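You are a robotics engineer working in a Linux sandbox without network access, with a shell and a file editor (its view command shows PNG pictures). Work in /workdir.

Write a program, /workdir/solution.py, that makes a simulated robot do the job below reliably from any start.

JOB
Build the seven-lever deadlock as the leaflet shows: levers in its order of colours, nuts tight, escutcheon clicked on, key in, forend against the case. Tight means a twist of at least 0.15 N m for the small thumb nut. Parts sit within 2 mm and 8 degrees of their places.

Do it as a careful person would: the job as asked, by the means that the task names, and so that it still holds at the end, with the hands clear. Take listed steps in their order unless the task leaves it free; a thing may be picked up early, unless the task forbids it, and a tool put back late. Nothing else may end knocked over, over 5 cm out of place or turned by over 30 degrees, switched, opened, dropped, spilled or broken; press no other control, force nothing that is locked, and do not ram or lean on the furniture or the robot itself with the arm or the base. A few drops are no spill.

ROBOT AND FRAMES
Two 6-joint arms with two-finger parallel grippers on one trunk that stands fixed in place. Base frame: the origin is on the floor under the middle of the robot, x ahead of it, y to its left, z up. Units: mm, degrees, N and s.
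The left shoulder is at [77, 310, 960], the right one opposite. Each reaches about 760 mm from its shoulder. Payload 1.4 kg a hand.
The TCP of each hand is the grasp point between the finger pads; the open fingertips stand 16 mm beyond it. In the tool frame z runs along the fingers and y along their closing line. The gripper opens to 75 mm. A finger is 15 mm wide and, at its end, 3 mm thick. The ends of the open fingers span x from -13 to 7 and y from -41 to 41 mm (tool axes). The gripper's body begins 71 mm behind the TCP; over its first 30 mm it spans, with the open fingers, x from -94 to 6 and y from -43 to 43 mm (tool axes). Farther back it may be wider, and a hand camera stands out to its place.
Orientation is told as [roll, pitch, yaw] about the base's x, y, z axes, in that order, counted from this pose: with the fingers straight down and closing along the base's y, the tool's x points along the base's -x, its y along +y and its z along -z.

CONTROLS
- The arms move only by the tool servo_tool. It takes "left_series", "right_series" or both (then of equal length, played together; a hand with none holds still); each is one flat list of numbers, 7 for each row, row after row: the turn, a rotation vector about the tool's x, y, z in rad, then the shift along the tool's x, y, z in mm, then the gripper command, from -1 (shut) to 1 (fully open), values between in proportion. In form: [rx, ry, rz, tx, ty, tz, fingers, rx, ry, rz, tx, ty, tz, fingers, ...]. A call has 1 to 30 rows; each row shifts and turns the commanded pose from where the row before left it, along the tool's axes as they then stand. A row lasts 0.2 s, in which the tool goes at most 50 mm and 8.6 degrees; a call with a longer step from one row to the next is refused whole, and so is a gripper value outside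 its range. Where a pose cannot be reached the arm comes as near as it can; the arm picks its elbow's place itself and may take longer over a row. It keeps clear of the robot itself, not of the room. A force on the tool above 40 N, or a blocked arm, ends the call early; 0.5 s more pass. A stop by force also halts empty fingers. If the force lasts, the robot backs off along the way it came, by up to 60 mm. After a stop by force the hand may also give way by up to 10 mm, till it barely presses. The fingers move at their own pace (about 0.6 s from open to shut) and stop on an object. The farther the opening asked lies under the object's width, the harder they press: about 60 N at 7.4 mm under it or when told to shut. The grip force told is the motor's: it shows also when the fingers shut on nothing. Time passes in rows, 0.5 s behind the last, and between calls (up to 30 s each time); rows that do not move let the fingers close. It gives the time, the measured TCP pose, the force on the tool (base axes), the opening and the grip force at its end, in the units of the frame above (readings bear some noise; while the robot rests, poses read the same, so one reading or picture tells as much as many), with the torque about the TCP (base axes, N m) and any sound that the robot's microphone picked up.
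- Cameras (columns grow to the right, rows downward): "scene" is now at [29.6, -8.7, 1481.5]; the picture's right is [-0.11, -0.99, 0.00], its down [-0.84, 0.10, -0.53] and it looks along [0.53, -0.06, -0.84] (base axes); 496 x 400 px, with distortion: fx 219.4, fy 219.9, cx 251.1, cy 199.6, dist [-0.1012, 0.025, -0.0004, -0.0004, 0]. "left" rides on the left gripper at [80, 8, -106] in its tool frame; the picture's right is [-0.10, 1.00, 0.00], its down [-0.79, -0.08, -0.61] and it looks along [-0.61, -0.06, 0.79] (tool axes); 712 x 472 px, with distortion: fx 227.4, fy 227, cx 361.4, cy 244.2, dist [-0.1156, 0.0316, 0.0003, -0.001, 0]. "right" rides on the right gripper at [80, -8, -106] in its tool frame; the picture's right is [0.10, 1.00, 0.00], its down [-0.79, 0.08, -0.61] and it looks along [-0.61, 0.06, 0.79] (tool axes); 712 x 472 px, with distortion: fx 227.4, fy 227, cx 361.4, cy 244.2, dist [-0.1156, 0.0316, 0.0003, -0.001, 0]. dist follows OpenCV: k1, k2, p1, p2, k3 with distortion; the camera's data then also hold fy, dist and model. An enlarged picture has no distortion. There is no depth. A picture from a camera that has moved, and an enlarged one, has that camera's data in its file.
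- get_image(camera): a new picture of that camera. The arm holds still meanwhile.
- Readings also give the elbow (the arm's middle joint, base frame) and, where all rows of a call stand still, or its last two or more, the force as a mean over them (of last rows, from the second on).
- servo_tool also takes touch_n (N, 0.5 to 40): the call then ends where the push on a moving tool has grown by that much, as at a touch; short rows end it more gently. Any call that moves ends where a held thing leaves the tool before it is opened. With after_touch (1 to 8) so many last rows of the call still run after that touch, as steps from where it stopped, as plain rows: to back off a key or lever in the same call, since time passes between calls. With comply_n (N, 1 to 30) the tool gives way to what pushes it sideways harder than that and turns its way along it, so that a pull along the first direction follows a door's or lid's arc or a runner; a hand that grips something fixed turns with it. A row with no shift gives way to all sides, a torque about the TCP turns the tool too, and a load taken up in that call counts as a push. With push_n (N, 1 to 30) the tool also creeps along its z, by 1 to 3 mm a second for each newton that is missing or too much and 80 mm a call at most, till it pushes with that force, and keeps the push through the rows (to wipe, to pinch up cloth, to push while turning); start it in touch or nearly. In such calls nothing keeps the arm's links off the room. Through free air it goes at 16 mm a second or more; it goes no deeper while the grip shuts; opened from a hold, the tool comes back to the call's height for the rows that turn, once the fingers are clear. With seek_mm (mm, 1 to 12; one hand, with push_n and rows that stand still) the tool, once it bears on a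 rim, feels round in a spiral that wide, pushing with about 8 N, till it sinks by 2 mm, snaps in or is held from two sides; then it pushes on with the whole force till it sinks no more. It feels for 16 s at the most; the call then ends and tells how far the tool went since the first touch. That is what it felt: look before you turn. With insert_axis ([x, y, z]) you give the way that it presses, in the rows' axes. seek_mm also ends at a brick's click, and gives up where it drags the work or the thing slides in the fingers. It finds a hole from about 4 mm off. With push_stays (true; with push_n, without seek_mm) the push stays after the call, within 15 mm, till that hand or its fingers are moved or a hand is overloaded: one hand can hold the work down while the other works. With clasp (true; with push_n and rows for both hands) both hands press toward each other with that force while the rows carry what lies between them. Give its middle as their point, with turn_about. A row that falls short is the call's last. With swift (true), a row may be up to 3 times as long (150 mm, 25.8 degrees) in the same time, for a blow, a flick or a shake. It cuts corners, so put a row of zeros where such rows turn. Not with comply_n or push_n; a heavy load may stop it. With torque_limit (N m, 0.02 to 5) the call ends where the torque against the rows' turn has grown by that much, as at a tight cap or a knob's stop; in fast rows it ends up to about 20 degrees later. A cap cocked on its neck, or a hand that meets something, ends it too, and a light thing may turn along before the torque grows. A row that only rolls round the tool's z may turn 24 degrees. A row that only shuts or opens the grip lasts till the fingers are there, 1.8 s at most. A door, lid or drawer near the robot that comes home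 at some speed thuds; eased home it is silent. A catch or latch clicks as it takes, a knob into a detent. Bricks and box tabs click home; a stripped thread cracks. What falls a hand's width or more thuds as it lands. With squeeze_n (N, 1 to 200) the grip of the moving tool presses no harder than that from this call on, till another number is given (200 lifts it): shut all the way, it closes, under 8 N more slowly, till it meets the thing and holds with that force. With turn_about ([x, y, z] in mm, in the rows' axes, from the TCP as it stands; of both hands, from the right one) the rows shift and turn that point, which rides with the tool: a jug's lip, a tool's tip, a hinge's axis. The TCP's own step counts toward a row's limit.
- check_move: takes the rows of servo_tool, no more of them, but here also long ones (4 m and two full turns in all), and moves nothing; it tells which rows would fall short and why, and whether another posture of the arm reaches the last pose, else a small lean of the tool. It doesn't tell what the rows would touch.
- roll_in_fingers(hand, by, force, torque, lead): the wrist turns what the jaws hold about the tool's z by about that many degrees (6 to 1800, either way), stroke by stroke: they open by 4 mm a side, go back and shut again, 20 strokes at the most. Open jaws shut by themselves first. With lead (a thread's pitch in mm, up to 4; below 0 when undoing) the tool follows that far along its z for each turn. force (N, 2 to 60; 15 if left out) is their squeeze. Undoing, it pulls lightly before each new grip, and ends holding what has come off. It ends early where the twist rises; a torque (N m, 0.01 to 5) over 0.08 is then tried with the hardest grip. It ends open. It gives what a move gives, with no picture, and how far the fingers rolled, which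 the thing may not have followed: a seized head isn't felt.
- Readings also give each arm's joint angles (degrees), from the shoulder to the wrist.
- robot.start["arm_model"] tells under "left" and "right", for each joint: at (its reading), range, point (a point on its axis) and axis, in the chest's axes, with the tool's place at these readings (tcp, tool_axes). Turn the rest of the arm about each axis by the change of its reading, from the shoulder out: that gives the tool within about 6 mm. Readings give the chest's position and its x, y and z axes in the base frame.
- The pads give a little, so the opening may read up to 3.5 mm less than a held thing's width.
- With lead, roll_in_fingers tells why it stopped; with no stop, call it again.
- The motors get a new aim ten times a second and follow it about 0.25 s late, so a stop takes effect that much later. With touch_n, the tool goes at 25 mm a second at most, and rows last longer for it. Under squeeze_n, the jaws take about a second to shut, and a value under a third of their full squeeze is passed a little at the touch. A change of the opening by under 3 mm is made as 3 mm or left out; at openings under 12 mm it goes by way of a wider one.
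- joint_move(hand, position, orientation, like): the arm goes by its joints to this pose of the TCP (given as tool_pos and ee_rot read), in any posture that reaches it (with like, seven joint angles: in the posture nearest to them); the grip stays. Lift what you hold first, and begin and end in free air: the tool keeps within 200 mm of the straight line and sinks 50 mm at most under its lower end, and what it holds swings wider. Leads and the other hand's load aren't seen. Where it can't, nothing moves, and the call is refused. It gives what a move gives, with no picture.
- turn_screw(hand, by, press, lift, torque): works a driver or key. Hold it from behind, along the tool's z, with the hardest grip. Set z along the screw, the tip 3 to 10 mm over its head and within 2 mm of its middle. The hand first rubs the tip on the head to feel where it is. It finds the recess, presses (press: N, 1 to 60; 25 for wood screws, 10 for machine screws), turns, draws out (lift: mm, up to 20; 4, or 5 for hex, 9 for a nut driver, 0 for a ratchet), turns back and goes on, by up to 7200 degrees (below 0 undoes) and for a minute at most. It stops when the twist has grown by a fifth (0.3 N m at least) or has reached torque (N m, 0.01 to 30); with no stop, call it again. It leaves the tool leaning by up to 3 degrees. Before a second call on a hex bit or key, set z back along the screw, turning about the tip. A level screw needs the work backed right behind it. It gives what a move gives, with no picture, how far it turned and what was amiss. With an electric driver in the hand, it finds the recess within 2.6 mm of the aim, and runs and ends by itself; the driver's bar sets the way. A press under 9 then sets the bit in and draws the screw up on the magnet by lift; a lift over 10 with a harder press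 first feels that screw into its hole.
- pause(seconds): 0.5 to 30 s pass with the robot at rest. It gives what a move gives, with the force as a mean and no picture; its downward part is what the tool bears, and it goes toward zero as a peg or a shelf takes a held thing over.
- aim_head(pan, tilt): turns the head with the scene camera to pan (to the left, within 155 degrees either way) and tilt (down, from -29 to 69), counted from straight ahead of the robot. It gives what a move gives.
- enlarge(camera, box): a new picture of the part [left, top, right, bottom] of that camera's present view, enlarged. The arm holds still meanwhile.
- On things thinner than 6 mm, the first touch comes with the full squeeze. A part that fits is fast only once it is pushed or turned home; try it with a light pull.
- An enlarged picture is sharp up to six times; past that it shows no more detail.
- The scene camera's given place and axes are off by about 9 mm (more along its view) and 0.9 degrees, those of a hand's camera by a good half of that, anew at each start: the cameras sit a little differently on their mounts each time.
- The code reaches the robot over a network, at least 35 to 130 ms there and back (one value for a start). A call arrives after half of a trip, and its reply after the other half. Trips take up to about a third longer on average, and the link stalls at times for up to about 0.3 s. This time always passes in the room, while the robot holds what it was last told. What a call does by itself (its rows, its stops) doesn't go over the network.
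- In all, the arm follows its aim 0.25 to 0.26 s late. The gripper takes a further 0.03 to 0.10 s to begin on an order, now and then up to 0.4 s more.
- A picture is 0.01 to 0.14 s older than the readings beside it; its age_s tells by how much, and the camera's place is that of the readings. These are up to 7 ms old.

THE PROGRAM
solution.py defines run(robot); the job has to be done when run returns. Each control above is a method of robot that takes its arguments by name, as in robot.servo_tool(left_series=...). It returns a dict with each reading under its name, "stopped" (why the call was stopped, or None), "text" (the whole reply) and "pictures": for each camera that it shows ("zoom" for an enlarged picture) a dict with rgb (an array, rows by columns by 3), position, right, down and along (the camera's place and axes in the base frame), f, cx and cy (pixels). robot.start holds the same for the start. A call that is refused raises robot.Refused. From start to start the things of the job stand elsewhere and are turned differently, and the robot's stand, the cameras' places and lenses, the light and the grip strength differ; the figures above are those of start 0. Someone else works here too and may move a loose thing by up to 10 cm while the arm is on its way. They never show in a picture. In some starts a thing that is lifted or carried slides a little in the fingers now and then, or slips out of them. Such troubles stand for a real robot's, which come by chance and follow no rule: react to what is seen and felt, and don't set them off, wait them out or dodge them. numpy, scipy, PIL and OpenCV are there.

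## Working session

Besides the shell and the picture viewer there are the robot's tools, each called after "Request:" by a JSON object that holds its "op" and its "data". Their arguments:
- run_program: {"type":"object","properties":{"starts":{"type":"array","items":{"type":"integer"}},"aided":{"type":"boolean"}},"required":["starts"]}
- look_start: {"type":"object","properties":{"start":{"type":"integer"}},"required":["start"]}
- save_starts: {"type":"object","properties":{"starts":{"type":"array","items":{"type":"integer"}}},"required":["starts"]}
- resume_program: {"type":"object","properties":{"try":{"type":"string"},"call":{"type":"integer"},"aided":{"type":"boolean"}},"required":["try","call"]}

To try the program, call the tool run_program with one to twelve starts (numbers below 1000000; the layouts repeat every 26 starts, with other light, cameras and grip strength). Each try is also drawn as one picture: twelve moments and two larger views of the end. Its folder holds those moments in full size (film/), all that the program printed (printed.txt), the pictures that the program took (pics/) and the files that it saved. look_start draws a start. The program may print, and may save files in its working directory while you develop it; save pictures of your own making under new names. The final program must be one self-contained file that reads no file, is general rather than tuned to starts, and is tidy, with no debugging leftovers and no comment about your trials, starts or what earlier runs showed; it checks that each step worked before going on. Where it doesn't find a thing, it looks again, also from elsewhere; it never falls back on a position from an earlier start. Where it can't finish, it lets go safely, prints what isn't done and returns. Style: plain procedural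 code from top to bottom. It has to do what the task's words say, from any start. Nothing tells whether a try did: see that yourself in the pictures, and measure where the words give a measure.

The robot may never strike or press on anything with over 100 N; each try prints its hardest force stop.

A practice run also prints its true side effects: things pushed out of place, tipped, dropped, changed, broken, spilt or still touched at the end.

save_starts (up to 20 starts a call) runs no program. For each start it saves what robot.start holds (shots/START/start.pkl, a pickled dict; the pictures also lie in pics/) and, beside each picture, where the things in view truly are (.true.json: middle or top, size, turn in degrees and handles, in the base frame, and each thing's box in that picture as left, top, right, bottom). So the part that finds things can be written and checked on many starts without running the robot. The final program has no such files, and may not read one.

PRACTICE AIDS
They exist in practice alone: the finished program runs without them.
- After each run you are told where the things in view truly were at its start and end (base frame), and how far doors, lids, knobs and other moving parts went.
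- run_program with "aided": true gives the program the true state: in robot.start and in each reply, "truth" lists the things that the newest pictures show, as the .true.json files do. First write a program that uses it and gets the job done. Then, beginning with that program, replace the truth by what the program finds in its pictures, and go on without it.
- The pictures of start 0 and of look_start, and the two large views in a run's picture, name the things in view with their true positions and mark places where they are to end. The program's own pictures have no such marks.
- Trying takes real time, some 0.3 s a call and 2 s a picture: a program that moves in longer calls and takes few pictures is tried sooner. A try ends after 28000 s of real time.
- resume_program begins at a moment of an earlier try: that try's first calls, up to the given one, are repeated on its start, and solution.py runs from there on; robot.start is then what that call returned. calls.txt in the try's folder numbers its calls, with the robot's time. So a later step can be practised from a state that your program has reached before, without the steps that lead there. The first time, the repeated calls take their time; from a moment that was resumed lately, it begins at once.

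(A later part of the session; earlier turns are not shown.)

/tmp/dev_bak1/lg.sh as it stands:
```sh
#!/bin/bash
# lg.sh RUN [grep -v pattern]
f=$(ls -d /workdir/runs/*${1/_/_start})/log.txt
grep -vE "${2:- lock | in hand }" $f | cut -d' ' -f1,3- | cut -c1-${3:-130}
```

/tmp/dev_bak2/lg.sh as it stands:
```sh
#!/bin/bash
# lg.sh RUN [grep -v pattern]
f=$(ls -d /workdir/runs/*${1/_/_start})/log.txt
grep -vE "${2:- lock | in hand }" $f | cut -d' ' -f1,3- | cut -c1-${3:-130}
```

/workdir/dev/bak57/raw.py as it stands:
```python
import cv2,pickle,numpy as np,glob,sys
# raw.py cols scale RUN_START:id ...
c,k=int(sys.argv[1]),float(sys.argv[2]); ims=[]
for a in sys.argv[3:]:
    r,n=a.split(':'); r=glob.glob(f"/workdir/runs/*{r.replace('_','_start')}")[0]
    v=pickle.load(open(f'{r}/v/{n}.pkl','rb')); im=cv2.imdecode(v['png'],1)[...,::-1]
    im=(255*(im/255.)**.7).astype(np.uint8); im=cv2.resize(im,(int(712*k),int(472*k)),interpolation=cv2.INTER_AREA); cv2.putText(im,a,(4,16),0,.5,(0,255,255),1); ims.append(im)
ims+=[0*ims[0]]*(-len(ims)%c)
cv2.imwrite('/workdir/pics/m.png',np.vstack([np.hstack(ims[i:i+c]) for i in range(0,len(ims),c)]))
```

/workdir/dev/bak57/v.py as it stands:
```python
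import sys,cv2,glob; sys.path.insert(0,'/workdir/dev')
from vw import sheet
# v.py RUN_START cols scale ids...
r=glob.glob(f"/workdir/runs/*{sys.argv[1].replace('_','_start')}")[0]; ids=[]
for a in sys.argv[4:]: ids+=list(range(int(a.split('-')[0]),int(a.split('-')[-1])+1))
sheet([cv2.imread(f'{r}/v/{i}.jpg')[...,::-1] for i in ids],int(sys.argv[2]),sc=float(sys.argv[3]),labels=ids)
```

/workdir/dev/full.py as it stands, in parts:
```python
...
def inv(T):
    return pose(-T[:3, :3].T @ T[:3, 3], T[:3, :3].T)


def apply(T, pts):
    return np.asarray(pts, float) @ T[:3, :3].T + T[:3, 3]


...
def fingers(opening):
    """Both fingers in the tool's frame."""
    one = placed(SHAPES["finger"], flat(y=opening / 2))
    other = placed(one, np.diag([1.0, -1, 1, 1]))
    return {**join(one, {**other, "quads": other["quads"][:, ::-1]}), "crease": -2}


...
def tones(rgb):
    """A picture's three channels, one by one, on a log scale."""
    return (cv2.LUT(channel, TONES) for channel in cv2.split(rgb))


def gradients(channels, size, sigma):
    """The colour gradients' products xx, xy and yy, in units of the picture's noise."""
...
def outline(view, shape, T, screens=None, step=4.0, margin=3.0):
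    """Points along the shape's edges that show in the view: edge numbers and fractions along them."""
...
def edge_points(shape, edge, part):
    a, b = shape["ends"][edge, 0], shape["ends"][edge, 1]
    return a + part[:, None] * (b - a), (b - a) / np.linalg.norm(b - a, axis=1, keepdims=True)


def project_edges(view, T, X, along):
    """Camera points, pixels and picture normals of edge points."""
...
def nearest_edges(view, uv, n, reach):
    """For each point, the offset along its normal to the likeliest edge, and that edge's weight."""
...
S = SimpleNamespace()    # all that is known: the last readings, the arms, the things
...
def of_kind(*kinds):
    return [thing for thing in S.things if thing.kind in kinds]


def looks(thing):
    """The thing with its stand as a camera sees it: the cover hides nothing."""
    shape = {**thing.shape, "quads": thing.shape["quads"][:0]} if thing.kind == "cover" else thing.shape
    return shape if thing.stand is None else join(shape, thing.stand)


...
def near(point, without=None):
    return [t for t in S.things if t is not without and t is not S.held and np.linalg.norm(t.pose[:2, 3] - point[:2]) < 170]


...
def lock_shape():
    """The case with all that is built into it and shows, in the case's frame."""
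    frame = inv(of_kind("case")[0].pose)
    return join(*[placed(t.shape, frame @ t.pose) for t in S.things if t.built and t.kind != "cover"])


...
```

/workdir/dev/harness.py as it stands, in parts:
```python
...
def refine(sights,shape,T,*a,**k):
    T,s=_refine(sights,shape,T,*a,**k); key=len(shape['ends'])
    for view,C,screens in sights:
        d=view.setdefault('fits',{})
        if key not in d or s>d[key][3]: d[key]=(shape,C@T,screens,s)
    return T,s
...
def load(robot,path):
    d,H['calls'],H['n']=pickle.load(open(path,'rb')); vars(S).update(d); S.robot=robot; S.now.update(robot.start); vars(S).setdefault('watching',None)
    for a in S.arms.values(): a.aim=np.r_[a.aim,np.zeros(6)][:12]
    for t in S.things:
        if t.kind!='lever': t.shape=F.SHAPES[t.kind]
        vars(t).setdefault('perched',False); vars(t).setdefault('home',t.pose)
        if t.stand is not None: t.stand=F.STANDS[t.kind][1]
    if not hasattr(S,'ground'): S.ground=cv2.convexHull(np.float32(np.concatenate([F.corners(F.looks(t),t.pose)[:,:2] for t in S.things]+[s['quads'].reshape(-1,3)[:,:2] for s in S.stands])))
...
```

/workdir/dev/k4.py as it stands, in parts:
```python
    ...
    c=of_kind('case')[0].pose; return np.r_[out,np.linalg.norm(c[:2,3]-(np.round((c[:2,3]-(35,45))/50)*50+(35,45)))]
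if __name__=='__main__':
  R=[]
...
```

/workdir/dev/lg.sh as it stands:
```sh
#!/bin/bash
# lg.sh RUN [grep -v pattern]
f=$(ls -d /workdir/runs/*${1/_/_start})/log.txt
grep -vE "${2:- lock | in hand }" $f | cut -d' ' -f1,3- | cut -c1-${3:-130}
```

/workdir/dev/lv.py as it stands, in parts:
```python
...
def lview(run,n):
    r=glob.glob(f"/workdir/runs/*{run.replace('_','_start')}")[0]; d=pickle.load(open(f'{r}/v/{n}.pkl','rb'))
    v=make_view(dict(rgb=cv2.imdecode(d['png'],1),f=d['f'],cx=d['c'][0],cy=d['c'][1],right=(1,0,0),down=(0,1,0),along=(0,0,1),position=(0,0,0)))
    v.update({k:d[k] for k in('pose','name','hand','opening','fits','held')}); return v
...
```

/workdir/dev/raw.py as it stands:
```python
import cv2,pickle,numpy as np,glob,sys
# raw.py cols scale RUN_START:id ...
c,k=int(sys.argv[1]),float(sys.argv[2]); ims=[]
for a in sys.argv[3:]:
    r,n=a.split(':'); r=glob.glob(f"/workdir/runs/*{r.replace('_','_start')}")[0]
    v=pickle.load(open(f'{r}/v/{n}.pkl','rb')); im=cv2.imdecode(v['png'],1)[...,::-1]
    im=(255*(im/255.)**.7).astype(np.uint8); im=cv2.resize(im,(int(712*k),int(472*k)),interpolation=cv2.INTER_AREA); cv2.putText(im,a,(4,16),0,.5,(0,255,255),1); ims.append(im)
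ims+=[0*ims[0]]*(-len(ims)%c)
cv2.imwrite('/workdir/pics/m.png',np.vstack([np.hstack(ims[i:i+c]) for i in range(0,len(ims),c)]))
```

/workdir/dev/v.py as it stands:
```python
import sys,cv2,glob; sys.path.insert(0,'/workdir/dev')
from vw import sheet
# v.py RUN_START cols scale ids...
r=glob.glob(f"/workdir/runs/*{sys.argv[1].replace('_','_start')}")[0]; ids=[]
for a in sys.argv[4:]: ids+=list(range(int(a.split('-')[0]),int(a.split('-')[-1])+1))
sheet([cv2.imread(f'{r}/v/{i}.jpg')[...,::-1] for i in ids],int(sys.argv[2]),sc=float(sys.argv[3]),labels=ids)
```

View /workdir/pics/m.png

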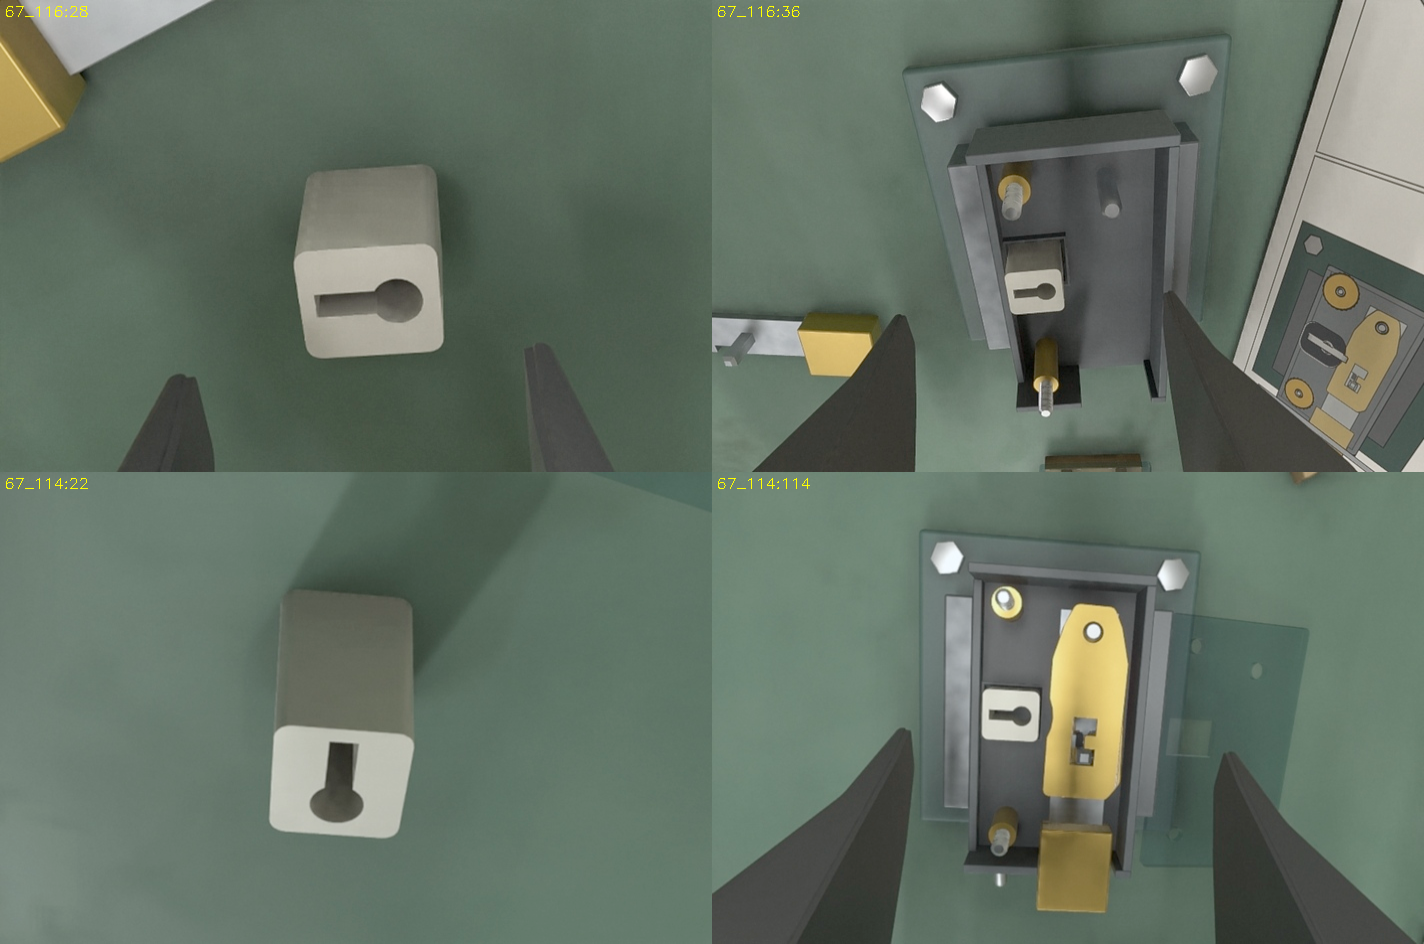

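```bash
cd /workdir/dev; cat see.py shape.py; cat /tmp/w/c108.py
```

```text
import cv2
import numpy as np
from kin import *
from shape import *

# ---------------------------------------------------------------- fitting shapes to pictures
# A view is an enlarged picture with its pinhole data, its edge gradients and the camera's pose as read.
REACHES = (6, 4, 2.5, 1.5, 1)    # pixels within which edges are sought, round by round
TONES = np.log(np.arange(256, dtype=np.float32) + 25)


def tones(rgb):
    """A picture's three channels, one by one, on a log scale."""
    return (cv2.LUT(channel, TONES) for channel in cv2.split(rgb))


def gradients(channels, size, sigma):
    """The colour gradients' products xx, xy and yy, in units of the picture's noise."""
    tensor = np.zeros((*size[::-1], 3), np.float32)
    for tone in channels:
        tone = cv2.GaussianBlur(tone, (0, 0), sigma)
        slopes = [cv2.Sobel(tone, cv2.CV_32F, i, 1 - i, ksize=3, scale=sigma / 8) for i in (1, 0)]
        for k, (i, j) in enumerate(((0, 0), (0, 1), (1, 1))):
            tensor[..., k] += np.multiply(slopes[i], slopes[j], out=tone)
        del tone, slopes
    noise = np.sqrt(np.median(tensor[::3, ::3, 0] + tensor[::3, ::3, 2]))
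    tensor /= np.float32(0.008 + 2 * noise) ** 2
    return tensor


def camera_pose(pic):
    u, _, vt = np.linalg.svd(np.stack([pic["right"], pic["down"], pic["along"]], 1))
    return pose(pic["position"], u @ vt)


def make_view(pic):
    rgb = np.ascontiguousarray(pic["rgb"], np.uint8)
    size = np.array(rgb.shape[1::-1])
    return {"rgb": rgb, "size": size, "f": pic["f"], "c": np.array([pic["cx"], pic["cy"]]), "pose": camera_pose(pic),
            "fine": gradients(tones(rgb), size, 1.0), "coarse": gradients(tones(rgb), size, 1.8), "mask": np.ones(size[::-1], np.uint8)}


def pixels(view, P):
    return P[..., :2] / np.maximum(P[..., 2:], 1e-3) * view["f"] + view["c"]


def hidden(P, quads, slack=0.3):
    """Which of the points (camera frame) lie behind one of the faces."""
    n = np.cross(quads[:, 2] - quads[:, 0], quads[:, 3] - quads[:, 1])
    d = np.einsum("ij,ij->i", n, quads[:, 0])
    uv = quads[..., :2] / np.maximum(quads[..., 2:], 1e-3)
    at = P[:, :2] / P[:, 2:]
    keep = (d < 0) & (uv.max(1) > at.min(0)).all(1) & (uv.min(1) < at.max(0)).all(1)
    quads, n, d = quads[keep], n[keep], d[keep]
    walls = np.cross(quads, np.roll(quads, -1, 1))
    near = P * (1 - slack / np.linalg.norm(P, axis=1, keepdims=True))
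    i, j = np.nonzero((P @ walls[:, 0].T <= 0) & (P @ walls[:, 2].T <= 0))
    hit = (np.einsum("ikj,ij->ik", walls[j][:, 1::2], P[i]) <= 0).all(1) & (np.einsum("ij,ij->i", near[i], n[j]) < d[j])
    out = np.zeros(len(P), bool)
    out[i[hit]] = True
    return out


def outline(view, shape, T, screens=None, step=4.0, margin=3.0):
    """Points along the shape's edges that show in the view: edge numbers and fractions along them."""
    ends, sides = apply(T, shape["ends"]), shape["sides"] @ T[:3, :3].T
    ray = ends.mean(1)
    facing = -np.einsum("ijk,ik->ij", sides, ray / np.linalg.norm(ray, axis=1, keepdims=True))
    sharp = np.einsum("ij,ij->i", sides[:, 0], sides[:, 1]) < shape.get("crease", 0.8)
    shown = (facing.max(1) > 0) & (sharp | (facing.min(1) <= 0)) & (ends[..., 2].min(1) > 15)
    length = np.linalg.norm(np.diff(pixels(view, ends), axis=1)[:, 0], axis=1) * shown
    total = np.cumsum(length)
    at = np.arange(step / 2, total[-1], step)
    edge = np.searchsorted(total, at)
    part = 1 - (total[edge] - at) / length[edge]
    P = ends[edge, 0] + part[:, None] * (ends[edge, 1] - ends[edge, 0])
    uv = pixels(view, P)
    keep = ((uv > margin) & (uv < view["size"] - 1 - margin)).all(1)
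    edge, part, P = edge[keep], part[keep], P[keep]
    if len(P):
        quads = apply(T, shape["quads"])
        keep = ~hidden(P, quads if screens is None else np.concatenate([quads, screens]))
        edge, part = edge[keep], part[keep]
    return edge, part


def edge_points(shape, edge, part):
    a, b = shape["ends"][edge, 0], shape["ends"][edge, 1]
    return a + part[:, None] * (b - a), (b - a) / np.linalg.norm(b - a, axis=1, keepdims=True)


def project_edges(view, T, X, along):
    """Camera points, pixels and picture normals of edge points."""
    P = apply(T, X)
    uv = pixels(view, P)
    t = pixels(view, P + 0.05 * along @ T[:3, :3].T) - uv
    t /= np.maximum(np.linalg.norm(t, axis=1, keepdims=True), 1e-9)
    return P, uv, np.stack([-t[:, 1], t[:, 0]], 1)


def across(tensor, nx, ny):
    """Strength of the picture's edges that run square to the normal."""
    return np.sqrt(np.maximum((tensor[..., 0] - tensor[..., 2]) * (nx * nx - ny * ny) + 4 * tensor[..., 1] * nx * ny, 0))


def nearest_edges(view, uv, n, reach):
    """For each point, the offset along its normal to the likeliest edge, and that edge's weight."""
    s = np.arange(-np.ceil(2.5 * reach) - 1, np.ceil(2.5 * reach) + 1.5)
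    at = (uv[:, None] + s[None, :, None] * n[:, None]).astype(np.float32)
    e = across(cv2.remap(view["coarse" if reach > 3 else "fine"], at[..., 0], at[..., 1], cv2.INTER_LINEAR), n[:, :1], n[:, 1:])
    left, mid, right = e[:, :-2], e[:, 1:-1], e[:, 2:]
    off = s[1:-1] + np.clip(0.5 * (left - right) / np.minimum(left - 2 * mid + right, -1e-6), -0.5, 0.5)
    weight = mid ** 2 / (mid ** 2 + 2.0) * ((mid > left) & (mid >= right) & (mid > 0.5)) * np.exp(-0.5 * (off / reach) ** 2)
    best = weight.argmax(1)[:, None]
    return np.take_along_axis(off, best, 1)[:, 0], np.take_along_axis(weight, best, 1)[:, 0]


def edge_rows(view, T, X, along, centre, reach):
    """For each edge point: how its offset changes with a turn (degrees, about centre) and a shift of the shape, the offset and its weight."""
    P, uv, n = project_edges(view, T, X, along)
    g = np.c_[n, -np.einsum("ij,ij->i", n, P[:, :2] / P[:, 2:])] * view["f"] / P[:, 2:] @ T[:3, :3]
    return np.c_[np.radians(np.cross(X - centre, g)), g], *nearest_edges(view, uv, n, reach)


def refine_in(sights, shape, T, prior, spread, reaches=REACHES):
    """Moves the shape's pose T onto the edges in some sights, each a view, the way from T's frame to the view's, and its screens.

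    spread: how far it may be from prior, as turns about and shifts along the shape's axes.
    Gives the pose and the share of its outline that was found.
    """
    centre = (shape["ends"].min((0, 1)) + shape["ends"].max((0, 1))) / 2
    stiff = 1 / np.asarray(spread, float) ** 2
    score = 0.0
    for k, reach in enumerate(reaches):
        if k % 2 == 0:
            edges = [(view, C, *edge_points(shape, *outline(view, shape, C @ T, screens))) for view, C, screens in sights]
        if sum(len(X) for _, _, X, _ in edges) < 20:
            return T, 0.0
        for _ in range(3):
            rows = [edge_rows(view, C @ T, X, along, centre, reach) for view, C, X, along in edges if len(X)]
            J, off, w = (np.concatenate(part) for part in zip(*rows))
            score = w.mean()
            w = w / (12 * reach ** 2)
            D = inv(T) @ prior
            pull = np.r_[rotvec(D[:3, :3]), apply(D, centre) - centre]
            d = np.linalg.solve(J.T @ (J * w[:, None]) + np.diag(stiff), J.T @ (w * off) + stiff * pull)
            R = rot(d[:3])
            T = T @ pose(centre - R @ centre + d[3:], R)
    return T, score


def refine(view, shape, T, prior, spread, screens=None, reaches=REACHES):
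    """The same for one view, with T in its frame."""
    return refine_in([(view, np.eye(4), screens)], shape, T, prior, spread, reaches)


def weakest_share(view, shape, T, screens):
    """The share of a shape's outline that is found among its edges of the direction where that is least."""
    _, uv, n = project_edges(view, T, *edge_points(shape, *outline(view, shape, T, screens)))
    facing = (n @ [np.cos(np.arange(8) * np.pi / 8), np.sin(np.arange(8) * np.pi / 8)]) ** 4
    return (nearest_edges(view, uv, n, 1)[1] @ facing / facing.sum(0)).min()


def evenness(view, shape, T, screens):
    """How far the faces of a shape that face the same way show one colour in the view, from 0 to 1."""
    a, b, c, d = apply(T, shape["quads"]).transpose(1, 0, 2)
    u, v = np.mgrid[0.2:0.9:0.3, 0.2:0.9:0.3].reshape(2, -1, 1, 1)
    P, n = ((a + u * (b - a)) * (1 - v) + (d + u * (c - d)) * v).reshape(-1, 3), np.tile(np.cross(c - a, d - b), (9, 1))
    area = -np.einsum("ij,ij->i", n, P) * ~hidden(P, np.concatenate([apply(T, shape["quads"]), screens]))
    P, n, area = P[area > 0], n[area > 0], area[area > 0]
    uv = np.clip(np.round(pixels(view, P)).astype(int), 0, view["size"] - 1)
    tone, n = TONES[view["rgb"][uv[:, 1], uv[:, 0]]], n / np.linalg.norm(n, axis=1, keepdims=True)
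    pairs = (n @ n.T > 0.97) * np.outer(area, area)
    return (pairs * (np.abs(tone[:, None] - tone).max(2) < 0.25)).sum() / (pairs.sum() + 1e-9)


def blanked(view, quads):
    """The view with what the faces (camera frame) cover left out of scans."""
    mask = view["mask"].copy()
    for quad in pixels(view, quads[quads[..., 2].min(1) > 15]):
        cv2.fillConvexPoly(mask, np.int32(quad), 0)
    return {**view, "mask": cv2.erode(mask, np.ones((9, 9), np.uint8))}


def plane_edges(view, F, half, cell):
    """For 12 directions, how well an edge shows at each cell of the picture laid onto the xy plane of F."""
    K = np.array([[view["f"], 0, view["c"][0]], [0, view["f"], view["c"][1]], [0, 0, 1]])
    H = K @ F[:3, [0, 1, 3]] @ np.array([[cell / 2, 0, -half[0] * cell], [0, cell / 2, -half[1] * cell], [0, 0, 1]])
    size, flags = (4 * int(half[0]) + 2, 4 * int(half[1]) + 2), cv2.WARP_INVERSE_MAP | cv2.INTER_LINEAR
    tensor = gradients((cv2.warpPerspective(tone, H, size, flags=flags, borderMode=cv2.BORDER_REFLECT) for tone in tones(view["rgb"])), size, 1.0)
    tensor *= cv2.warpPerspective(view["mask"], H, size, flags=flags)[..., None]
    maps = []
    for a in np.arange(12) * np.pi / 12:
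        e = across(tensor, np.float32(np.cos(a)), np.float32(np.sin(a))) ** 2
        e = cv2.dilate(e / (e + 3), np.ones((3, 3), np.uint8))[::2, ::2]
        maps.append(e - 0.6 * cv2.blur(e, (9, 9)))
    return maps


def scan(view, shape, guess, radius, turn, screens=None, count=3):
    """The likeliest poses of a shape that is slid in its xy plane by up to radius and turned in it by up to turn."""
    X, _ = edge_points(shape, *outline(view, shape, guess, screens, margin=-1e4))
    if len(X) < 12:
        return []
    F = guess @ flat(z=np.median(X[:, 2]))
    if F[2, 3] < 30:
        return []
    eye = inv(F)[:3, 3]
    cell = 2.8 * F[2, 3] / view["f"]
    step = np.degrees(2.5 * cell / np.linalg.norm(X[:, :2], axis=1).max())
    n = int(np.ceil(turn / step - 0.5))
    yaws = np.arange(-n, n + 1) * turn / (n + 0.5)
    patterns = []
    for yaw in yaws:
        T = guess @ flat(yaw=yaw)
        X, along = edge_points(shape, *outline(view, shape, T, screens, step=6.0, margin=-1e4))
        a, b = (apply(inv(F) @ T, p) - eye for p in (X, X + 0.05 * along))
        a, b = (eye[:2] - p[:, :2] * eye[2] / p[:, 2:] for p in (a, b))
        way = np.round(np.arctan2(b[:, 0] - a[:, 0], a[:, 1] - b[:, 1]) / np.pi * 12).astype(int) % 12
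        patterns.append(np.c_[way, np.clip(np.round(a / cell), -400, 400).astype(int)])
    r = np.ceil(np.ones(2) * radius / cell).astype(int)
    pad = np.abs(np.concatenate(patterns)[:, 1:]).max(0)
    maps = plane_edges(view, F, r + pad, cell)
    found = []
    for yaw, pattern in zip(yaws, patterns):
        total = np.zeros(2 * r[::-1] + 1, np.float32)
        for k, u, v in pattern + (0, *pad):
            total += maps[k][v:v + 2 * r[1] + 1, u:u + 2 * r[0] + 1]
        for _ in range(count):
            _, top, _, (u, v) = cv2.minMaxLoc(total)
            found.append((top / max(len(pattern), 1), u, v, yaw))
            total[max(v - 3, 0):v + 4, max(u - 3, 0):u + 4] = -1e9
    best = []
    for _, u, v, yaw in sorted(found, reverse=True):
        if len(best) < count and all(max(abs(u - a), abs(v - b)) > 3 or abs(wrap(yaw - c)) > 2.5 * step for a, b, c in best):
            best.append((u, v, yaw))
    return [guess @ flat((u - r[0]) * cell, (v - r[1]) * cell, 0, yaw) for u, v, yaw in best]


def search(view, shape, guess, radius, turn, spread, screens=None, count=3):
    """The best fit of the shape near the guess, and its score."""
    fits = [refine(view, shape, T, T, spread, screens) for T in scan(view, shape, guess, radius, turn, screens, count)]
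    return max(fits, key=lambda fit: fit[1], default=(guess, 0.0))
import numpy as np
from kin import *

# ---------------------------------------------------------------- solid shapes
# A shape is a dict: "quads" (its faces, for hiding), "ends" (its edges), "sides" (the two face normals at each edge).


def circle(x, y, d, n=24, turn=0.0):
    a = np.radians(turn) + np.arange(n) * 2 * np.pi / n
    return np.stack([x + d / 2 * np.cos(a), y + d / 2 * np.sin(a)], 1)


def rect(x0, x1, y0, y1, r=0.0):
    if not r:
        return np.array([(x0, y0), (x1, y0), (x1, y1), (x0, y1)], float)
    mids = ((x0 + r, y0 + r), (x1 - r, y0 + r), (x1 - r, y1 - r), (x0 + r, y1 - r))
    return np.concatenate([circle(x, y, 2 * r, 16, 180 + 90 * k)[:5] for k, (x, y) in enumerate(mids)])


def keyhole(y, d, width, end):
    """Outline of a keyhole: round at y, its slot reaching down to end."""
    a = np.arcsin(width / d)
    t = np.linspace(a, 2 * np.pi - a, 19) - np.pi / 2
    return np.vstack([np.stack([d / 2 * np.cos(t), y + d / 2 * np.sin(t)], 1), [(-width / 2, end), (width / 2, end)]])


def cap(rings, z, up):
    """Cuts a flat face with holes into trapezoids."""
    a = np.concatenate(rings).astype(float)
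    b = np.concatenate([np.roll(r, -1, 0) for r in rings])
    xs = np.unique(np.round(a[:, 0], 3))
    quads = []
    for x0, x1 in zip(xs[:-1], xs[1:]):
        k = (a[:, 0] > (x0 + x1) / 2) != (b[:, 0] > (x0 + x1) / 2)
        y = a[k, 1:] + (np.array([x0, x1]) - a[k, :1]) * (b[k, 1:] - a[k, 1:]) / (b[k, :1] - a[k, :1])
        y = y[np.argsort(y.sum(1))]
        for lo, hi in zip(y[0::2], y[1::2]):
            quads.append([(x0, lo[0], z), (x1, lo[1], z), (x1, hi[1] + 1e-4, z), (x0, hi[0] + 1e-4, z)][::up])
    return np.array(quads).reshape(-1, 4, 3)


def loft(levels, holes=(), foot=True):
    """A solid through the (height, outline) levels, with straight holes; foot: whether its lowest rim shows as an edge."""
    quads, ends, sides = [], [], []
    (z0, lowest), (z1, highest) = levels[0], levels[-1]
    for k, rings in enumerate([levels] + [[(z0, h), (z1, h)] for h in holes]):
        p = np.asarray(rings[0][1], float)
        way = 1 if (np.sum(p[:, 0] * np.roll(p[:, 1], -1) - p[:, 1] * np.roll(p[:, 0], -1)) > 0) == (k == 0) else -1
        rings = [np.c_[np.asarray(r, float)[::way], np.full(len(r), z)] for z, r in rings]
        below = np.tile((0.0, 0.0, -1.0), (len(p), 1))
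        for i, a in enumerate(rings):
            n = np.tile((0.0, 0.0, 1.0), (len(p), 1))
            if i + 1 < len(rings):
                b = rings[i + 1]
                n = np.cross(np.roll(b, -1, 0) - a, b - np.roll(a, -1, 0))
                n /= np.linalg.norm(n, axis=1, keepdims=True)
                quads.append(np.stack([a, np.roll(a, -1, 0), np.roll(b, -1, 0), b], 1))
                ends.append(np.stack([a, b], 1))
                sides.append(np.stack([n, np.roll(n, 1, 0)], 1))
            if i or foot:
                ends.append(np.stack([a, np.roll(a, -1, 0)], 1))
                sides.append(np.stack([n, below], 1))
            below = n
    quads += [cap([lowest, *holes], z0, -1), cap([highest, *holes], z1, 1)]
    return {"quads": np.concatenate(quads), "ends": np.concatenate(ends), "sides": np.concatenate(sides)}


def solid(outline, z0, z1, holes=(), foot=True):
    return loft([(z0, outline), (z1, outline)], holes, foot)


def block(x0, x1, y0, y1, z0, z1, foot=True):
    return solid(rect(x0, x1, y0, y1), z0, z1, foot=foot)


def pin(x, y, d, z0, z1, tip, taper):
    return loft([(z0, circle(x, y, d)), (z1 - taper, circle(x, y, d)), (z1, circle(x, y, tip))])


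def cushion(x0, x1, y0, y1, z0, z1, r):
    """A block with rounded edges."""
    steps = ((z0, 0), (z1 - r, 0), (z1 - 0.5 * r, 0.134 * r), (z1 - 0.134 * r, 0.5 * r), (z1, 0.95 * r))
    return loft([(z, rect(x0 + e, x1 - e, y0 + e, y1 - e, r - e)) for z, e in steps])


def join(*shapes):
    return {k: np.concatenate([s[k] for s in shapes]) for k in ("quads", "ends", "sides")}


def placed(shape, T):
    return {"quads": apply(T, shape["quads"]), "ends": apply(T, shape["ends"]), "sides": shape["sides"] @ T[:3, :3].T}


def plain(shape):
    """The shape as something that only hides what is behind it."""
    return {"quads": shape["quads"], "ends": shape["ends"][:0], "sides": shape["sides"][:0]}
import sys; sys.path.insert(0,'/workdir/dev')
from harness import *
from full import *
import harness
F.note=lambda *a: print('   ',*[fmt(x) for x in a])
D=pickle.load(open('/workdir/runs/066_start108/cp_256.pkl','rb'))[0]; vars(S).update(D)
t=of_kind('cover')[0]; W=t.pose.copy()
def view_of(n,side):
    f=f'/workdir/runs/064_start108/pics/{n}_zoom.png'; pic={**json.load(open(f[:-3]+'json')),'rgb':cv2.imread(f)[...,::-1].copy()}
    s=SIGN[side]; M=camera_pose(dict(position=(80,8*s,-106),right=(-.1*s,1,0),down=(-.79,-.08*s,-.61),along=(-.61,-.06*s,.79)))
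    T=camera_pose(pic)@inv(M); S.now[side+'_tool_pos']=T[:3,3]; S.now[side+'_ee_rot']=Rotation.from_matrix(T[:3,:3]@FINGERS_DOWN).as_euler('xyz',degrees=True)
    S.working=side; S.arms[side].offset=S.arms[side].usual.copy(); S.now[side+'_opening']=75
    return {**make_view(pic),'pose':camera(side),'name':side}
ims=[]
for n in (335,338,368,371,373,376):
    v=view_of(n,'right'); print(n); take_bearings(v,t,middle_of(t,W))
    L=inv(v['pose'])@W; hide=screens(v,[]); hide2=screens(v,near(W[:3,3],t))
    for h in hide,hide2:
        T,s=max((refine(v,looks(t),L@flat(x,y),L@flat(x,y),(12,12,5,5,5,6),h) for x in(-2,0,2) for y in (-2,0,2)),key=lambda f:f[1])
        print('  score',fmt(s),fmt(inv(L)@T),'shown',fmt(shown_share(v,looks(t),T,h)),'weakest',fmt(weakest_share(v,looks(t),T,h)),'steep',fmt(abs(T[:3,2]@T[:3,3])/np.linalg.norm(T[:3,3])),'dist',fmt(np.linalg.norm(T[:3,3])))
    im=(255*(v['rgb']/255.)**.7).astype(np.uint8); overlay(v,looks(t),T,hide,im,(0,255,255)); ims.append(im)
    g=flat(401.3,-106.4,745.5,-112.6)
    for tl in (TILTS[:1],TILTS[1:]): print('  ',fmt([(f.score,f.worth,f.perched,f.pose) for f in lying_fits(v,t,middle_of(t,g),20,tl,[g])[:2]]))
cv2.imwrite('/workdir/pics/m108.png',np.vstack([np.hstack(ims[:3]),np.hstack(ims[3:])])[...,::-1])
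```

```bash
cd /workdir/runs; grep -H 'seated cover' 05[5-9]*/log.txt 06*/log.txt | sed 's/.log.txt:/ /' | awk '{print $1,$4,$7,$8,$9,$10,$11}' | column -c 200 | head -40
```

```text
bash: column: command not found
```

```bash
cd /workdir/runs; grep -H 'seated cover' 05[5-9]*/log.txt 06*/log.txt | sed 's/.log.txt:/ /;s/_start/_/' | awk '{printf "%s %s %s %s %s; ", $1,$4,$7,$8,$11}'; ls -d 05[5-9]*/v 06*/v | wc -l
cat > /tmp/w/cv.py <<'E'
import sys,glob,re; sys.path.insert(0,'/workdir/dev')
from harness import *
from full import *
F.note=lambda *a: None
def vload(r,n):
    v=pickle.load(open(f'{r}/v/{n}.pkl','rb')); rgb=cv2.imdecode(v['png'],1); size=np.array(rgb.shape[1::-1])
    return dict(rgb=rgb,size=size,f=v['f'],c=v['c'],pose=v['pose'],name=v['name'],fine=gradients(tones(rgb),size,1.0),coarse=gradients(tones(rgb),size,1.8),mask=np.ones(size[::-1],np.uint8),hand=v['hand'],opening=v['opening'])
if __name__=='__main__':
  out=[]
  for r in sorted(glob.glob('/workdir/runs/05[5-9]*')+glob.glob('/workdir/runs/06*')):
    if not os.path.exists(r+'/log.txt') or not os.path.exists(r+'/v'): continue
    L=open(r+'/log.txt').read().split('\n')
    cps=[l for l in L if 'CHECKPOINT cover' in l]; sc=[l for l in L if 'seated cover' in l]; sl=[l for l in L if 'seated lever' in l]
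    if not cps or not sl: continue
    try: D=pickle.load(open(f"{r}/cp_{cps[0].split()[0]}.pkl",'rb'))[0]
    except Exception: continue
    vars(S).update(D); t=of_kind('cover')[0]; row=[]
    for l in (sc[-1],sl[-1]):
        try: v=vload(r,l.split()[2][1:])
        except Exception: continue
        C=inv(v['pose']); H_=v['pose']@inv(S.arms[v['name']].mount)
        hide=apply(C,np.concatenate([apply(x.pose,looks(x)['quads']) for x in near(t.seat[:3,3],t)]+[apply(H_,fingers(v['opening'])['quads'])]))
        sh=looks(t); T=C@t.seat
        T,s=refine(v,sh,T,T,(.2,.2,1,.5,.5,.2),hide,(2.5,1.5,1))
        X,al=edge_points(sh,*outline(v,sh,T,hide,step=2)); P,uv,n=project_edges(v,T,X,al); w=nearest_edges(v,uv,n,1)[1]
        ls=lock_shape(); Tl=C@of_kind('case')[0].pose; _,uv2,n2=project_edges(v,Tl,*edge_points(ls,*outline(v,ls,Tl,None,step=1.5)))
        d=np.linalg.norm(uv[:,None]-uv2,axis=2)+100*(abs(n@n2.T)<0.8); own=d.min(1)>3
        top=X[:,2]>3.9
        row+= [s,w[top].mean(),w[own].mean(),w[own&top].mean(),own.mean()]
    print(r[-12:],np.round(row,2).tolist(),flush=True)
E
cd /tmp/w; python3 cv.py
```

```text
057_26 v86 0.65 0.65 -0.1|0.1; 057_30 v81 0.61 0.61 0.2|0.0; 057_31 v91 0.62 0.62 0.5|0.2; 057_33 v86 0.66 0.66 0.5|-0.2; 057_35 v99 0.36 0.36 -1.2|-0.5; 057_39 v80 0.67 0.57 0.6|0.3; 057_41 v80 0.67 0.67 -0.2|0.6; 057_44 v101 0.56 0.56 -1.4|0.5; 057_45 v82 0.39 0.39 -0.3|-0.4; 057_80 v99 0.55 0.55 0.0|0.0; 058_26 v88 0.67 0.67 0.0|0.2; 058_27 v86 0.68 0.68 0.4|-0.1; 058_32 v79 0.63 0.63 0.1|-0.4; 058_38 v85 0.52 0.52 -0.9|0.2; 058_40 v81 0.58 0.58 -0.1|0.4; 058_43 v78 0.52 0.52 -0.1|-0.0; 058_52 v83 0.52 0.52 -0.2|-0.1; 058_55 v88 0.63 0.63 0.2|-0.1; 058_56 v80 0.59 0.59 0.2|0.2; 058_61 v85 0.58 0.58 -0.2|-0.4; 058_67 v78 0.68 0.68 0.4|0.2; 059_29 v90 0.59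 0.59 0.4|-0.1; 059_61 v83 0.67 0.67 -0.1|0.3; 059_69 v79 0.55 0.55 0.0|-0.2; 059_70 v84 0.62 0.62 0.1|0.3; 059_71 v80 0.59 0.59 -0.3|-0.1; 059_78 v83 0.63 0.63 -0.0|0.3; 059_79 v82 0.55 0.55 0.2|0.4; 059_81 v117 0.60 0.60 0.4|0.2; 059_82 v79 0.62 0.62 -1.5|0.1; 059_83 v83 0.61 0.61 0.6|0.1; 059_84 v93 0.78 0.78 0.7|0.5; 059_85 v87 0.61 0.61 0.3|0.4; 062_86 v79 0.66 0.66 -0.3|0.7; 062_87 v85 0.65 0.65 -0.7|0.3; 062_88 v84 0.78 0.78 0.9|0.4; 062_89 v92 0.67 0.67 0.5|0.3; 062_90 v80 0.52 0.52 -0.2|-0.4; 062_91 v77 0.55 0.55 0.3|0.2; 062_92 v78 0.71 0.71 1.1|0.4; 062_93 v78 0.63 0.63 0.2|0.1; 062_94 v86 0.60 0.60 0.0|-0.0; 062_95 v78 0.67 0.67 0.2|0.2; 062_96 v102 0.48 0.48 -1.7|0.1; 062_97 v160 0.54 0.54 -0.1|-0.1; 065_108 v78 0.65 0.65 -2.1|0.3; 066_108 v81 0.68 0.68 -0.9|0.2; 067_112 v94 0.59 0.59 -0.0|0.9; 067_114 v114 0.46 0.46 -1.9|0.4; 067_115 v104 0.61 0.61 0.5|0.2; 067_116 v116 0.54 0.54 -0.9|-0.5; 067_49 v94 0.55 0.55 -1.1|0.4; 067_50 v93 0.51 0.51 -0.8|0.1; 66
/057_start26 [0.63, 0.65, 0.65, 0.64, 0.53, 0.11, 0.09, 0.02, 0.03, 0.81]
/057_start30 [0.59, 0.65, 0.65, 0.65, 0.6, 0.09, 0.08, 0.02, 0.02, 0.8]
/057_start31 [0.57, 0.53, 0.5, 0.5, 0.58, 0.3, 0.16, 0.02, 0.02, 0.55]
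/057_start33 [0.62, 0.66, 0.75, 0.74, 0.47, 0.14, 0.14, 0.05, 0.05, 0.69]
/057_start35 [0.35, 0.35, 0.39, 0.38, 0.61, 0.09, 0.06, 0.02, 0.02, 0.83]
/057_start39 [0.64, 0.62, 0.65, 0.66, 0.66, 0.11, 0.09, 0.02, 0.02, 0.8]
/057_start41 [0.7, 0.68, 0.66, 0.67, 0.52, 0.09, 0.08, 0.02, 0.02, 0.81]
/057_start44 [0.47, 0.46, 0.49, 0.48, 0.47, 0.16, 0.12, 0.01, 0.02, 0.66]
/057_start45 [0.37, 0.38, 0.38, 0.35, 0.56, 0.09, 0.07, 0.02, 0.02, 0.82]
/057_start80 [0.54, 0.5, 0.51, 0.51, 0.61, 0.15, 0.15, 0.06, 0.04, 0.75]
/058_start26 [0.65, 0.68, 0.67, 0.66, 0.53, 0.08, 0.07, 0.01, 0.01, 0.8]
/058_start27 [0.65, 0.65, 0.65, 0.65, 0.57, 0.25, 0.09, 0.02, 0.02, 0.54]
/058_start32 [0.62, 0.62, 0.69, 0.7, 0.63, 0.15, 0.06, 0.02, 0.02, 0.7]
/058_start38 [0.53, 0.59, 0.57, 0.57, 0.58, 0.13, 0.12, 0.04, 0.05, 0.79]
/058_start40 [0.55, 0.57, 0.58, 0.57, 0.66, 0.13, 0.13, 0.08, 0.09, 0.81]
/058_start43 [0.51, 0.56, 0.52, 0.54, 0.64, 0.12, 0.1, 0.03, 0.03, 0.8]
/058_start52 [0.54, 0.56, 0.56, 0.55, 0.54, 0.15, 0.17, 0.02, 0.01, 0.68]
/058_start55 [0.59, 0.65, 0.73, 0.73, 0.53, 0.13, 0.08, 0.05, 0.03, 0.72]
/058_start56 [0.58, 0.59, 0.57, 0.56, 0.53, 0.11, 0.1, 0.03, 0.03, 0.81]
/058_start61 [0.53, 0.6, 0.58, 0.6, 0.56, 0.09, 0.06, 0.02, 0.02, 0.79]
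/058_start67 [0.67, 0.68, 0.72, 0.73, 0.52, 0.1, 0.06, 0.02, 0.02, 0.78]
/059_start29 [0.59, 0.58, 0.54, 0.54, 0.5, 0.16, 0.16, 0.06, 0.05, 0.71]
/059_start61 [0.63, 0.64, 0.68, 0.69, 0.65, 0.1, 0.1, 0.03, 0.04, 0.81]
/059_start69 [0.55, 0.58, 0.59, 0.59, 0.56, 0.1, 0.09, 0.03, 0.04, 0.78]
/059_start70 [0.6, 0.6, 0.61, 0.62, 0.56, 0.17, 0.11, 0.05, 0.06, 0.74]
/059_start71 [0.57, 0.62, 0.64, 0.63, 0.56, 0.11, 0.09, 0.02, 0.02, 0.8]
/059_start78 [0.62, 0.62, 0.63, 0.62, 0.58, 0.1, 0.09, 0.02, 0.02, 0.78]
/059_start79 [0.54, 0.52, 0.44, 0.45, 0.5, 0.17, 0.18, 0.07, 0.07, 0.76]
/059_start81 [0.59, 0.58, 0.65, 0.66, 0.53, 0.28, 0.16, 0.05, 0.05, 0.53]
/059_start82 [0.65, 0.69, 0.7, 0.71, 0.71, 0.11, 0.09, 0.03, 0.03, 0.8]
/059_start83 [0.57, 0.61, 0.72, 0.72, 0.53, 0.17, 0.16, 0.06, 0.05, 0.76]
/059_start84 [0.71, 0.72, 0.78, 0.78, 0.61, 0.11, 0.07, 0.02, 0.02, 0.79]
/059_start85 [0.6, 0.61, 0.65, 0.65, 0.69, 0.12, 0.12, 0.04, 0.05, 0.76]
/062_start86 [0.71, 0.68, 0.65, 0.67, 0.5, 0.1, 0.09, 0.02, 0.02, 0.8]
/062_start87 [0.65, 0.69, 0.71, 0.7, 0.53, 0.09, 0.06, 0.03, 0.02, 0.8]
/062_start88 [0.71, 0.72, 0.76, 0.76, 0.58, 0.11, 0.11, 0.01, 0.01, 0.71]
/062_start89 [0.65, 0.68, 0.7, 0.7, 0.68, 0.1, 0.09, 0.02, 0.01, 0.79]
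/062_start90 [0.49, 0.56, 0.5, 0.54, 0.57, 0.13, 0.12, 0.05, 0.07, 0.77]
/062_start91 [0.54, 0.51, 0.44, 0.45, 0.5, 0.1, 0.09, 0.02, 0.02, 0.8]
/062_start92 [0.61, 0.61, 0.66, 0.67, 0.49, 0.14, 0.14, 0.08, 0.09, 0.82]
/062_start93 [0.62, 0.62, 0.66, 0.68, 0.49, 0.11, 0.07, 0.03, 0.02, 0.78]
/062_start94 [0.56, 0.57, 0.58, 0.59, 0.65, 0.12, 0.07, 0.04, 0.02, 0.79]
/062_start95 [0.64, 0.67, 0.69, 0.68, 0.68, 0.11, 0.09, 0.04, 0.04, 0.79]
/062_start96 [0.43, 0.43, 0.45, 0.45, 0.64, 0.13, 0.1, 0.04, 0.03, 0.66]
/062_start97 [0.53, 0.6, 0.49, 0.53, 0.47, 0.1, 0.07, 0.02, 0.02, 0.81]
065_start108 [0.66, 0.67, 0.7, 0.71, 0.71, 0.14, 0.16, 0.03, 0.03, 0.78]
067_start112 [0.57, 0.52, 0.44, 0.46, 0.33, 0.12, 0.09, 0.03, 0.03, 0.81]
067_start114 [0.36, 0.32, 0.02, 0.02, 0.36, 0.26, 0.29, 0.19, 0.27, 0.66]
067_start115 [0.56, 0.63, 0.7, 0.7, 0.6, 0.12, 0.08, 0.04, 0.01, 0.78]
067_start116 [0.47, 0.51, 0.43, 0.44, 0.4, 0.13, 0.1, 0.05, 0.06, 0.76]
/067_start49 [0.57, 0.56, 0.53, 0.52, 0.6, 0.08, 0.07, 0.01, 0.01, 0.82]
/067_start50 [0.45, 0.47, 0.51, 0.49, 0.59, 0.12, 0.09, 0.03, 0.02, 0.72]
```

```bash
cd /workdir/dev; for s in 46 111; do ./lg.sh 67_$s 'lock|peck|sink|in hand|bearings|lying' 200 | grep -A12 'DROP guide' ; echo; done; ./lg.sh 67_47 'lock|peck|sink|in hand|bearings' 230 | tail -42
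```

```text
63 v19 DROP guide 0.66 [430.5 -84.7 815.5|0.3 0.2 -98.6]
65 v19 SLIPPED guide [430.6 -84.8 813.6|-0.2 0.2 -98.3]
68 v19 CHECKPOINT lost guide real 220
73 v21 confirm guide [420.8 -27.6 778.6|64.3 74.4 -67.1] ((0.62 2.23 [420.5 -25.9 773.4|60.8 -53.5 79.0]) (0.62 2.23 [420.5 -25.9 773.4|60.9 -53.8 79.2]))
73 v21 found again guide [420.5 -25.9 773.0|60.8 -53.5 79.0] True
73 v21 CHECKPOINT lost guide real 305
79 v23 confirm guide [420.6 -27.2 776.4|60.4 -53.8 80.1] ((0.63 2.27 [420.8 -26.2 773.1|60.1 -53.5 79.0]) (0.62 2.20 [420.8 -26.1 773.2|60.3 -53.6 79.0]))
79 v23 found again guide [420.8 -26.2 773.0|60.1 -53.5 79.0] True
79 v23 CHECKPOINT lost guide real 425
85 v25 confirm guide [421.0 -26.7 774.8|60.1 -52.5 79.9] ((0.61 2.18 [422.5 -47.6 779.7|-85.0 79.3 64.2]) (0.61 2.18 [420.5 -26.0 773.4|60.7 -53.3 78.8]))
85 v25 found again guide [422.5 -47.6 779.3|-85.0 79.3 64.2] True
85 v25 CHECKPOINT lost guide real 568
89 v27 confirm guide [421.5 -45.7 785.3|-74.6 -83.0 -59.9] ((0.78 2.92 [420.6 -26.5 773.1|60.8 -53.7 79.2]) (0.77 2.92 [420.6 -26.6 773.1|60.7 -53.7 79.4]))

67 v20 DROP guide 0.75 [385.2 -38.9 815.4|0.6 0.1 -102.0]
69 v20 SLIPPED guide [385.1 -38.9 815.9|0.5 -0.0 -101.9]
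72 v20 CHECKPOINT lost guide real 246
76 v22 confirm guide [383.3 7.0 780.4|-90.0 -2.5 22.2] ((0.87 3.90 [384.6 9.3 775.4|-1.2 -111.2 -108.9]) (0.86 3.88 [378.2 30.8 776.0|87.3 26.8 -1.1]))
76 v22 found again guide [384.6 9.3 777.4|-1.2 -111.2 -108.9] True
76 v22 plan guide left [-0.4 9.2 12.8|73.8 -87.3 72.5] 7.83 inf 25 [270.0 -161.2 749.1|0.0 127.3 127.3]
79 v23 locate guide (0.78) [-0.1 1.1 -2.8|0.5 -1.1 -1.2]
79 v23 plan guide right [2.4 7.8 4.9|51.3 19.6 -74.7] 11.78 inf 25 [368.0 -128.0 749.1|41.8 -100.8 -100.8]
82 v24 locate guide (0.86) [-0.8 -1.6 -0.3|-0.6 0.7 1.0]
82 v24 nudge guide left [382.0 20.7 798.8|61.6 -169.1 -0.0] [ 10.  -17.3   0. ]
85 v25 locate guide (0.85) [-0.5 0.8 -1.0|-0.4 2.8 0.0]
91 v25 CHECKPOINT lost guide real 437
95 v27 confirm guide [384.4 27.7 772.4|88.1 10.3 12.2] ((0.86 3.67 [384.6 27.7 773.1|89.2 12.6 11.5]) (0.84 3.67 [384.6 27.7 773.0|89.2 11.5 12.6]))

332 v76 plan lever left [-9.7 -0.0 17.0|-179.3 0.0 15.7] 3.72 6.89 42 None
334 v77 locate lever (0.71) [0.6 0.8 6.1|-0.1 -0.1 0.5]
340 v77 at grip [0.6 -0.4 0.3|-0.0 -0.1 0.1]
341 v77 gripped 23.10 24
361 v86 watch right 82 (0.18 [520.0 -173.7 880.0|-105.6 103.0 38.4])
460 v146 set down lever [-0.7 0.6 -1.1|-0.2 -0.1 -0.0]
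461 v146 let go 0.00 0.18 12
463 v146 plan lever left [-9.3 0.0 17.0|0.0 170.0 0.0] 2.40 4.28 42 None
466 v147 locate lever (0.74) [1.2 1.5 -0.4|0.0 0.4 0.2]
470 v147 at grip [1.8 0.2 0.1|-0.3 -0.0 0.3]
471 v147 gripped 23.10 24
491 v156 watch right 88 (0.31 [520.0 -173.2 880.0|-114.5 112.5 25.4])
590 v216 set down lever [-0.9 -0.6 0.5|0.1 -0.0 -0.1]
591 v216 let go -1.01 0.23 12
593 v216 plan lever left [-9.3 0.0 17.0|0.0 170.0 0.0] 2.40 4.28 42 None
595 v217 locate lever (0.75) [-1.1 0.4 -0.1|-0.1 0.6 0.3]
599 v217 at grip [0.7 0.1 0.3|-0.0 0.2 -0.1]
600 v217 gripped 23.10 24
619 v226 before release 5.43 (8.84 2.17)
620 v226 let go -6.28 0.83 12
624 v227 seated lever 0.16 0.16 [-0.1 0.0 0.1|0.0 -0.6 0.6]
628 v228 seated lever 0.35 0.23 [0.8 1.4 12.7|0.0 0.6 -0.4]
631 v229 seated lever 0.28 0.15 [-0.4 0.4 8.1|-2.1 -0.2 0.6]
631 v229 CHECKPOINT lost lever real 2971
633 v230 lying lever ()
633 v230 lying lever ((0.67 3.79 [514.1 103.8 792.6|-24.5 5.7 -86.4]) (0.66 3.71 [514.2 104.0 792.9|-27.4 3.0 -85.9]) (0.65 3.64 [513.7 103.7 791.1|-24.6 2.4 -86.2]))
635 v231 confirm lever [514.1 103.8 792.6|-24.5 5.7 -86.4] ((0.72 4.03 [514.4 102.3 791.9|-17.2 25.9 -86.9]) (0.72 4.00 [514.4 102.3 791.8|-17.4 26.3 -86.7]))
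635 v231 found again lever [514.4 102.3 793.5|-17.2 25.9 -86.9] True
635 v231 plan lever left [-0.0 -8.3 13.8|-105.4 105.4 36.3] 7.24 1.88 75 None
637 v232 locate lever (0.80) [-0.5 -5.6 1.0|-1.5 0.7 1.1]
640 v232 at grip [-0.6 0.7 1.1|-0.1 0.1 0.2]
641 v232 gripped 61.10 62
660 v241 watch right 86 (0.19 [340.0 -171.3 880.0|-69.9 124.8 25.4])
Traceback recent call last):
 File "/workdir/dev/full.py", line 2450, in run
   install(to_do[0])
   ~~~~~~~^^^^^^^^^^
 File "/workdir/dev/full.py", line 2268, in install
   raise Stuck(f"the {thing.kind} does not go in")
full.Stuck: lever does not go in
760 v301 set down lever [-0.9 1.4 -1.0|0.0 -0.1 -0.3]
761 v301 let go 0.00 -0.36 3
```

```bash
cd /workdir/dev; ./lg.sh 67_47 'lock|peck|sink|in hand|bearings' 200 | awk '$1>=270 && $1<=332'; python3 v.py 67_47 3 0.8 66 68 70 72 75 80;  cp /workdir/pics/m.png /workdir/pics/m1.png; python3 raw.py 3 0.8 67_46:21 67_46:27 67_111:22 67_111:27
```

```text
270 v61 at grip [0.4 0.6 0.3|-0.1 0.0 0.0]
271 v61 gripped 60.90 62
274 v62 DROP lever 0.90 [507.2 102.9 812.9|-0.0 0.0 -91.5]
276 v62 SLIPPED lever [507.2 104.6 811.8|0.0 0.3 -91.1]
281 v63 seated lever 0.57 0.57 [0.1 0.2 -1.3|-0.5 0.2 1.3]
281 v63 CHECKPOINT lever real 800
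281 v63 plan lever left [-0.0 -3.8 14.6|-122.0 122.0 10.7] 0.40 1.81 75 None
283 v64 locate lever (0.66) [-3.5 0.9 -1.8|-0.2 0.0 0.4]
285 v64 at grip [0.0 -1.0 -0.1|0.0 0.2 -0.2]
286 v64 gripped 60.90 62
297 v69 before release 3.56 (5.80 0.95)
298 v69 let go -10.03 0.87 5
302 v70 seated lever 0.37 0.19 [-0.3 0.4 7.1|-0.4 0.5 -1.6]
305 v71 seated lever 0.62 0.54 [-0.1 0.9 4.8|-1.5 0.5 1.6]
305 v71 push left [509.9 107.5 808.9|122.0 122.1 -10.7]
313 v72 press [-0. -0. -6.] (-0.90 0.30 6.30) [-0.9 -0.6 -2.2] 0
318 v73 seated lever 0.61 0.55 [0.4 0.9 2.9|-0.8 -0.9 1.4]
318 v73 push left [509.9 107.5 807.0|122.0 122.1 -10.7]
323 v74 press [-0. -0. -9.] (0.60 -0.20 9.80) [-2.5  0.7 -6.6] 0
328 v75 seated lever 0.70 0.70 [-0.9 0.6 -1.3|-0.3 0.0 1.3]
332 v76 seated lever 0.46 0.46 [0.3 0.5 -0.3|0.1 -0.9 0.4]
332 v76 CHECKPOINT lever real 1025
332 v76 plan lever left [-9.7 -0.0 17.0|-179.3 0.0 15.7] 3.72 6.89 42 None
```

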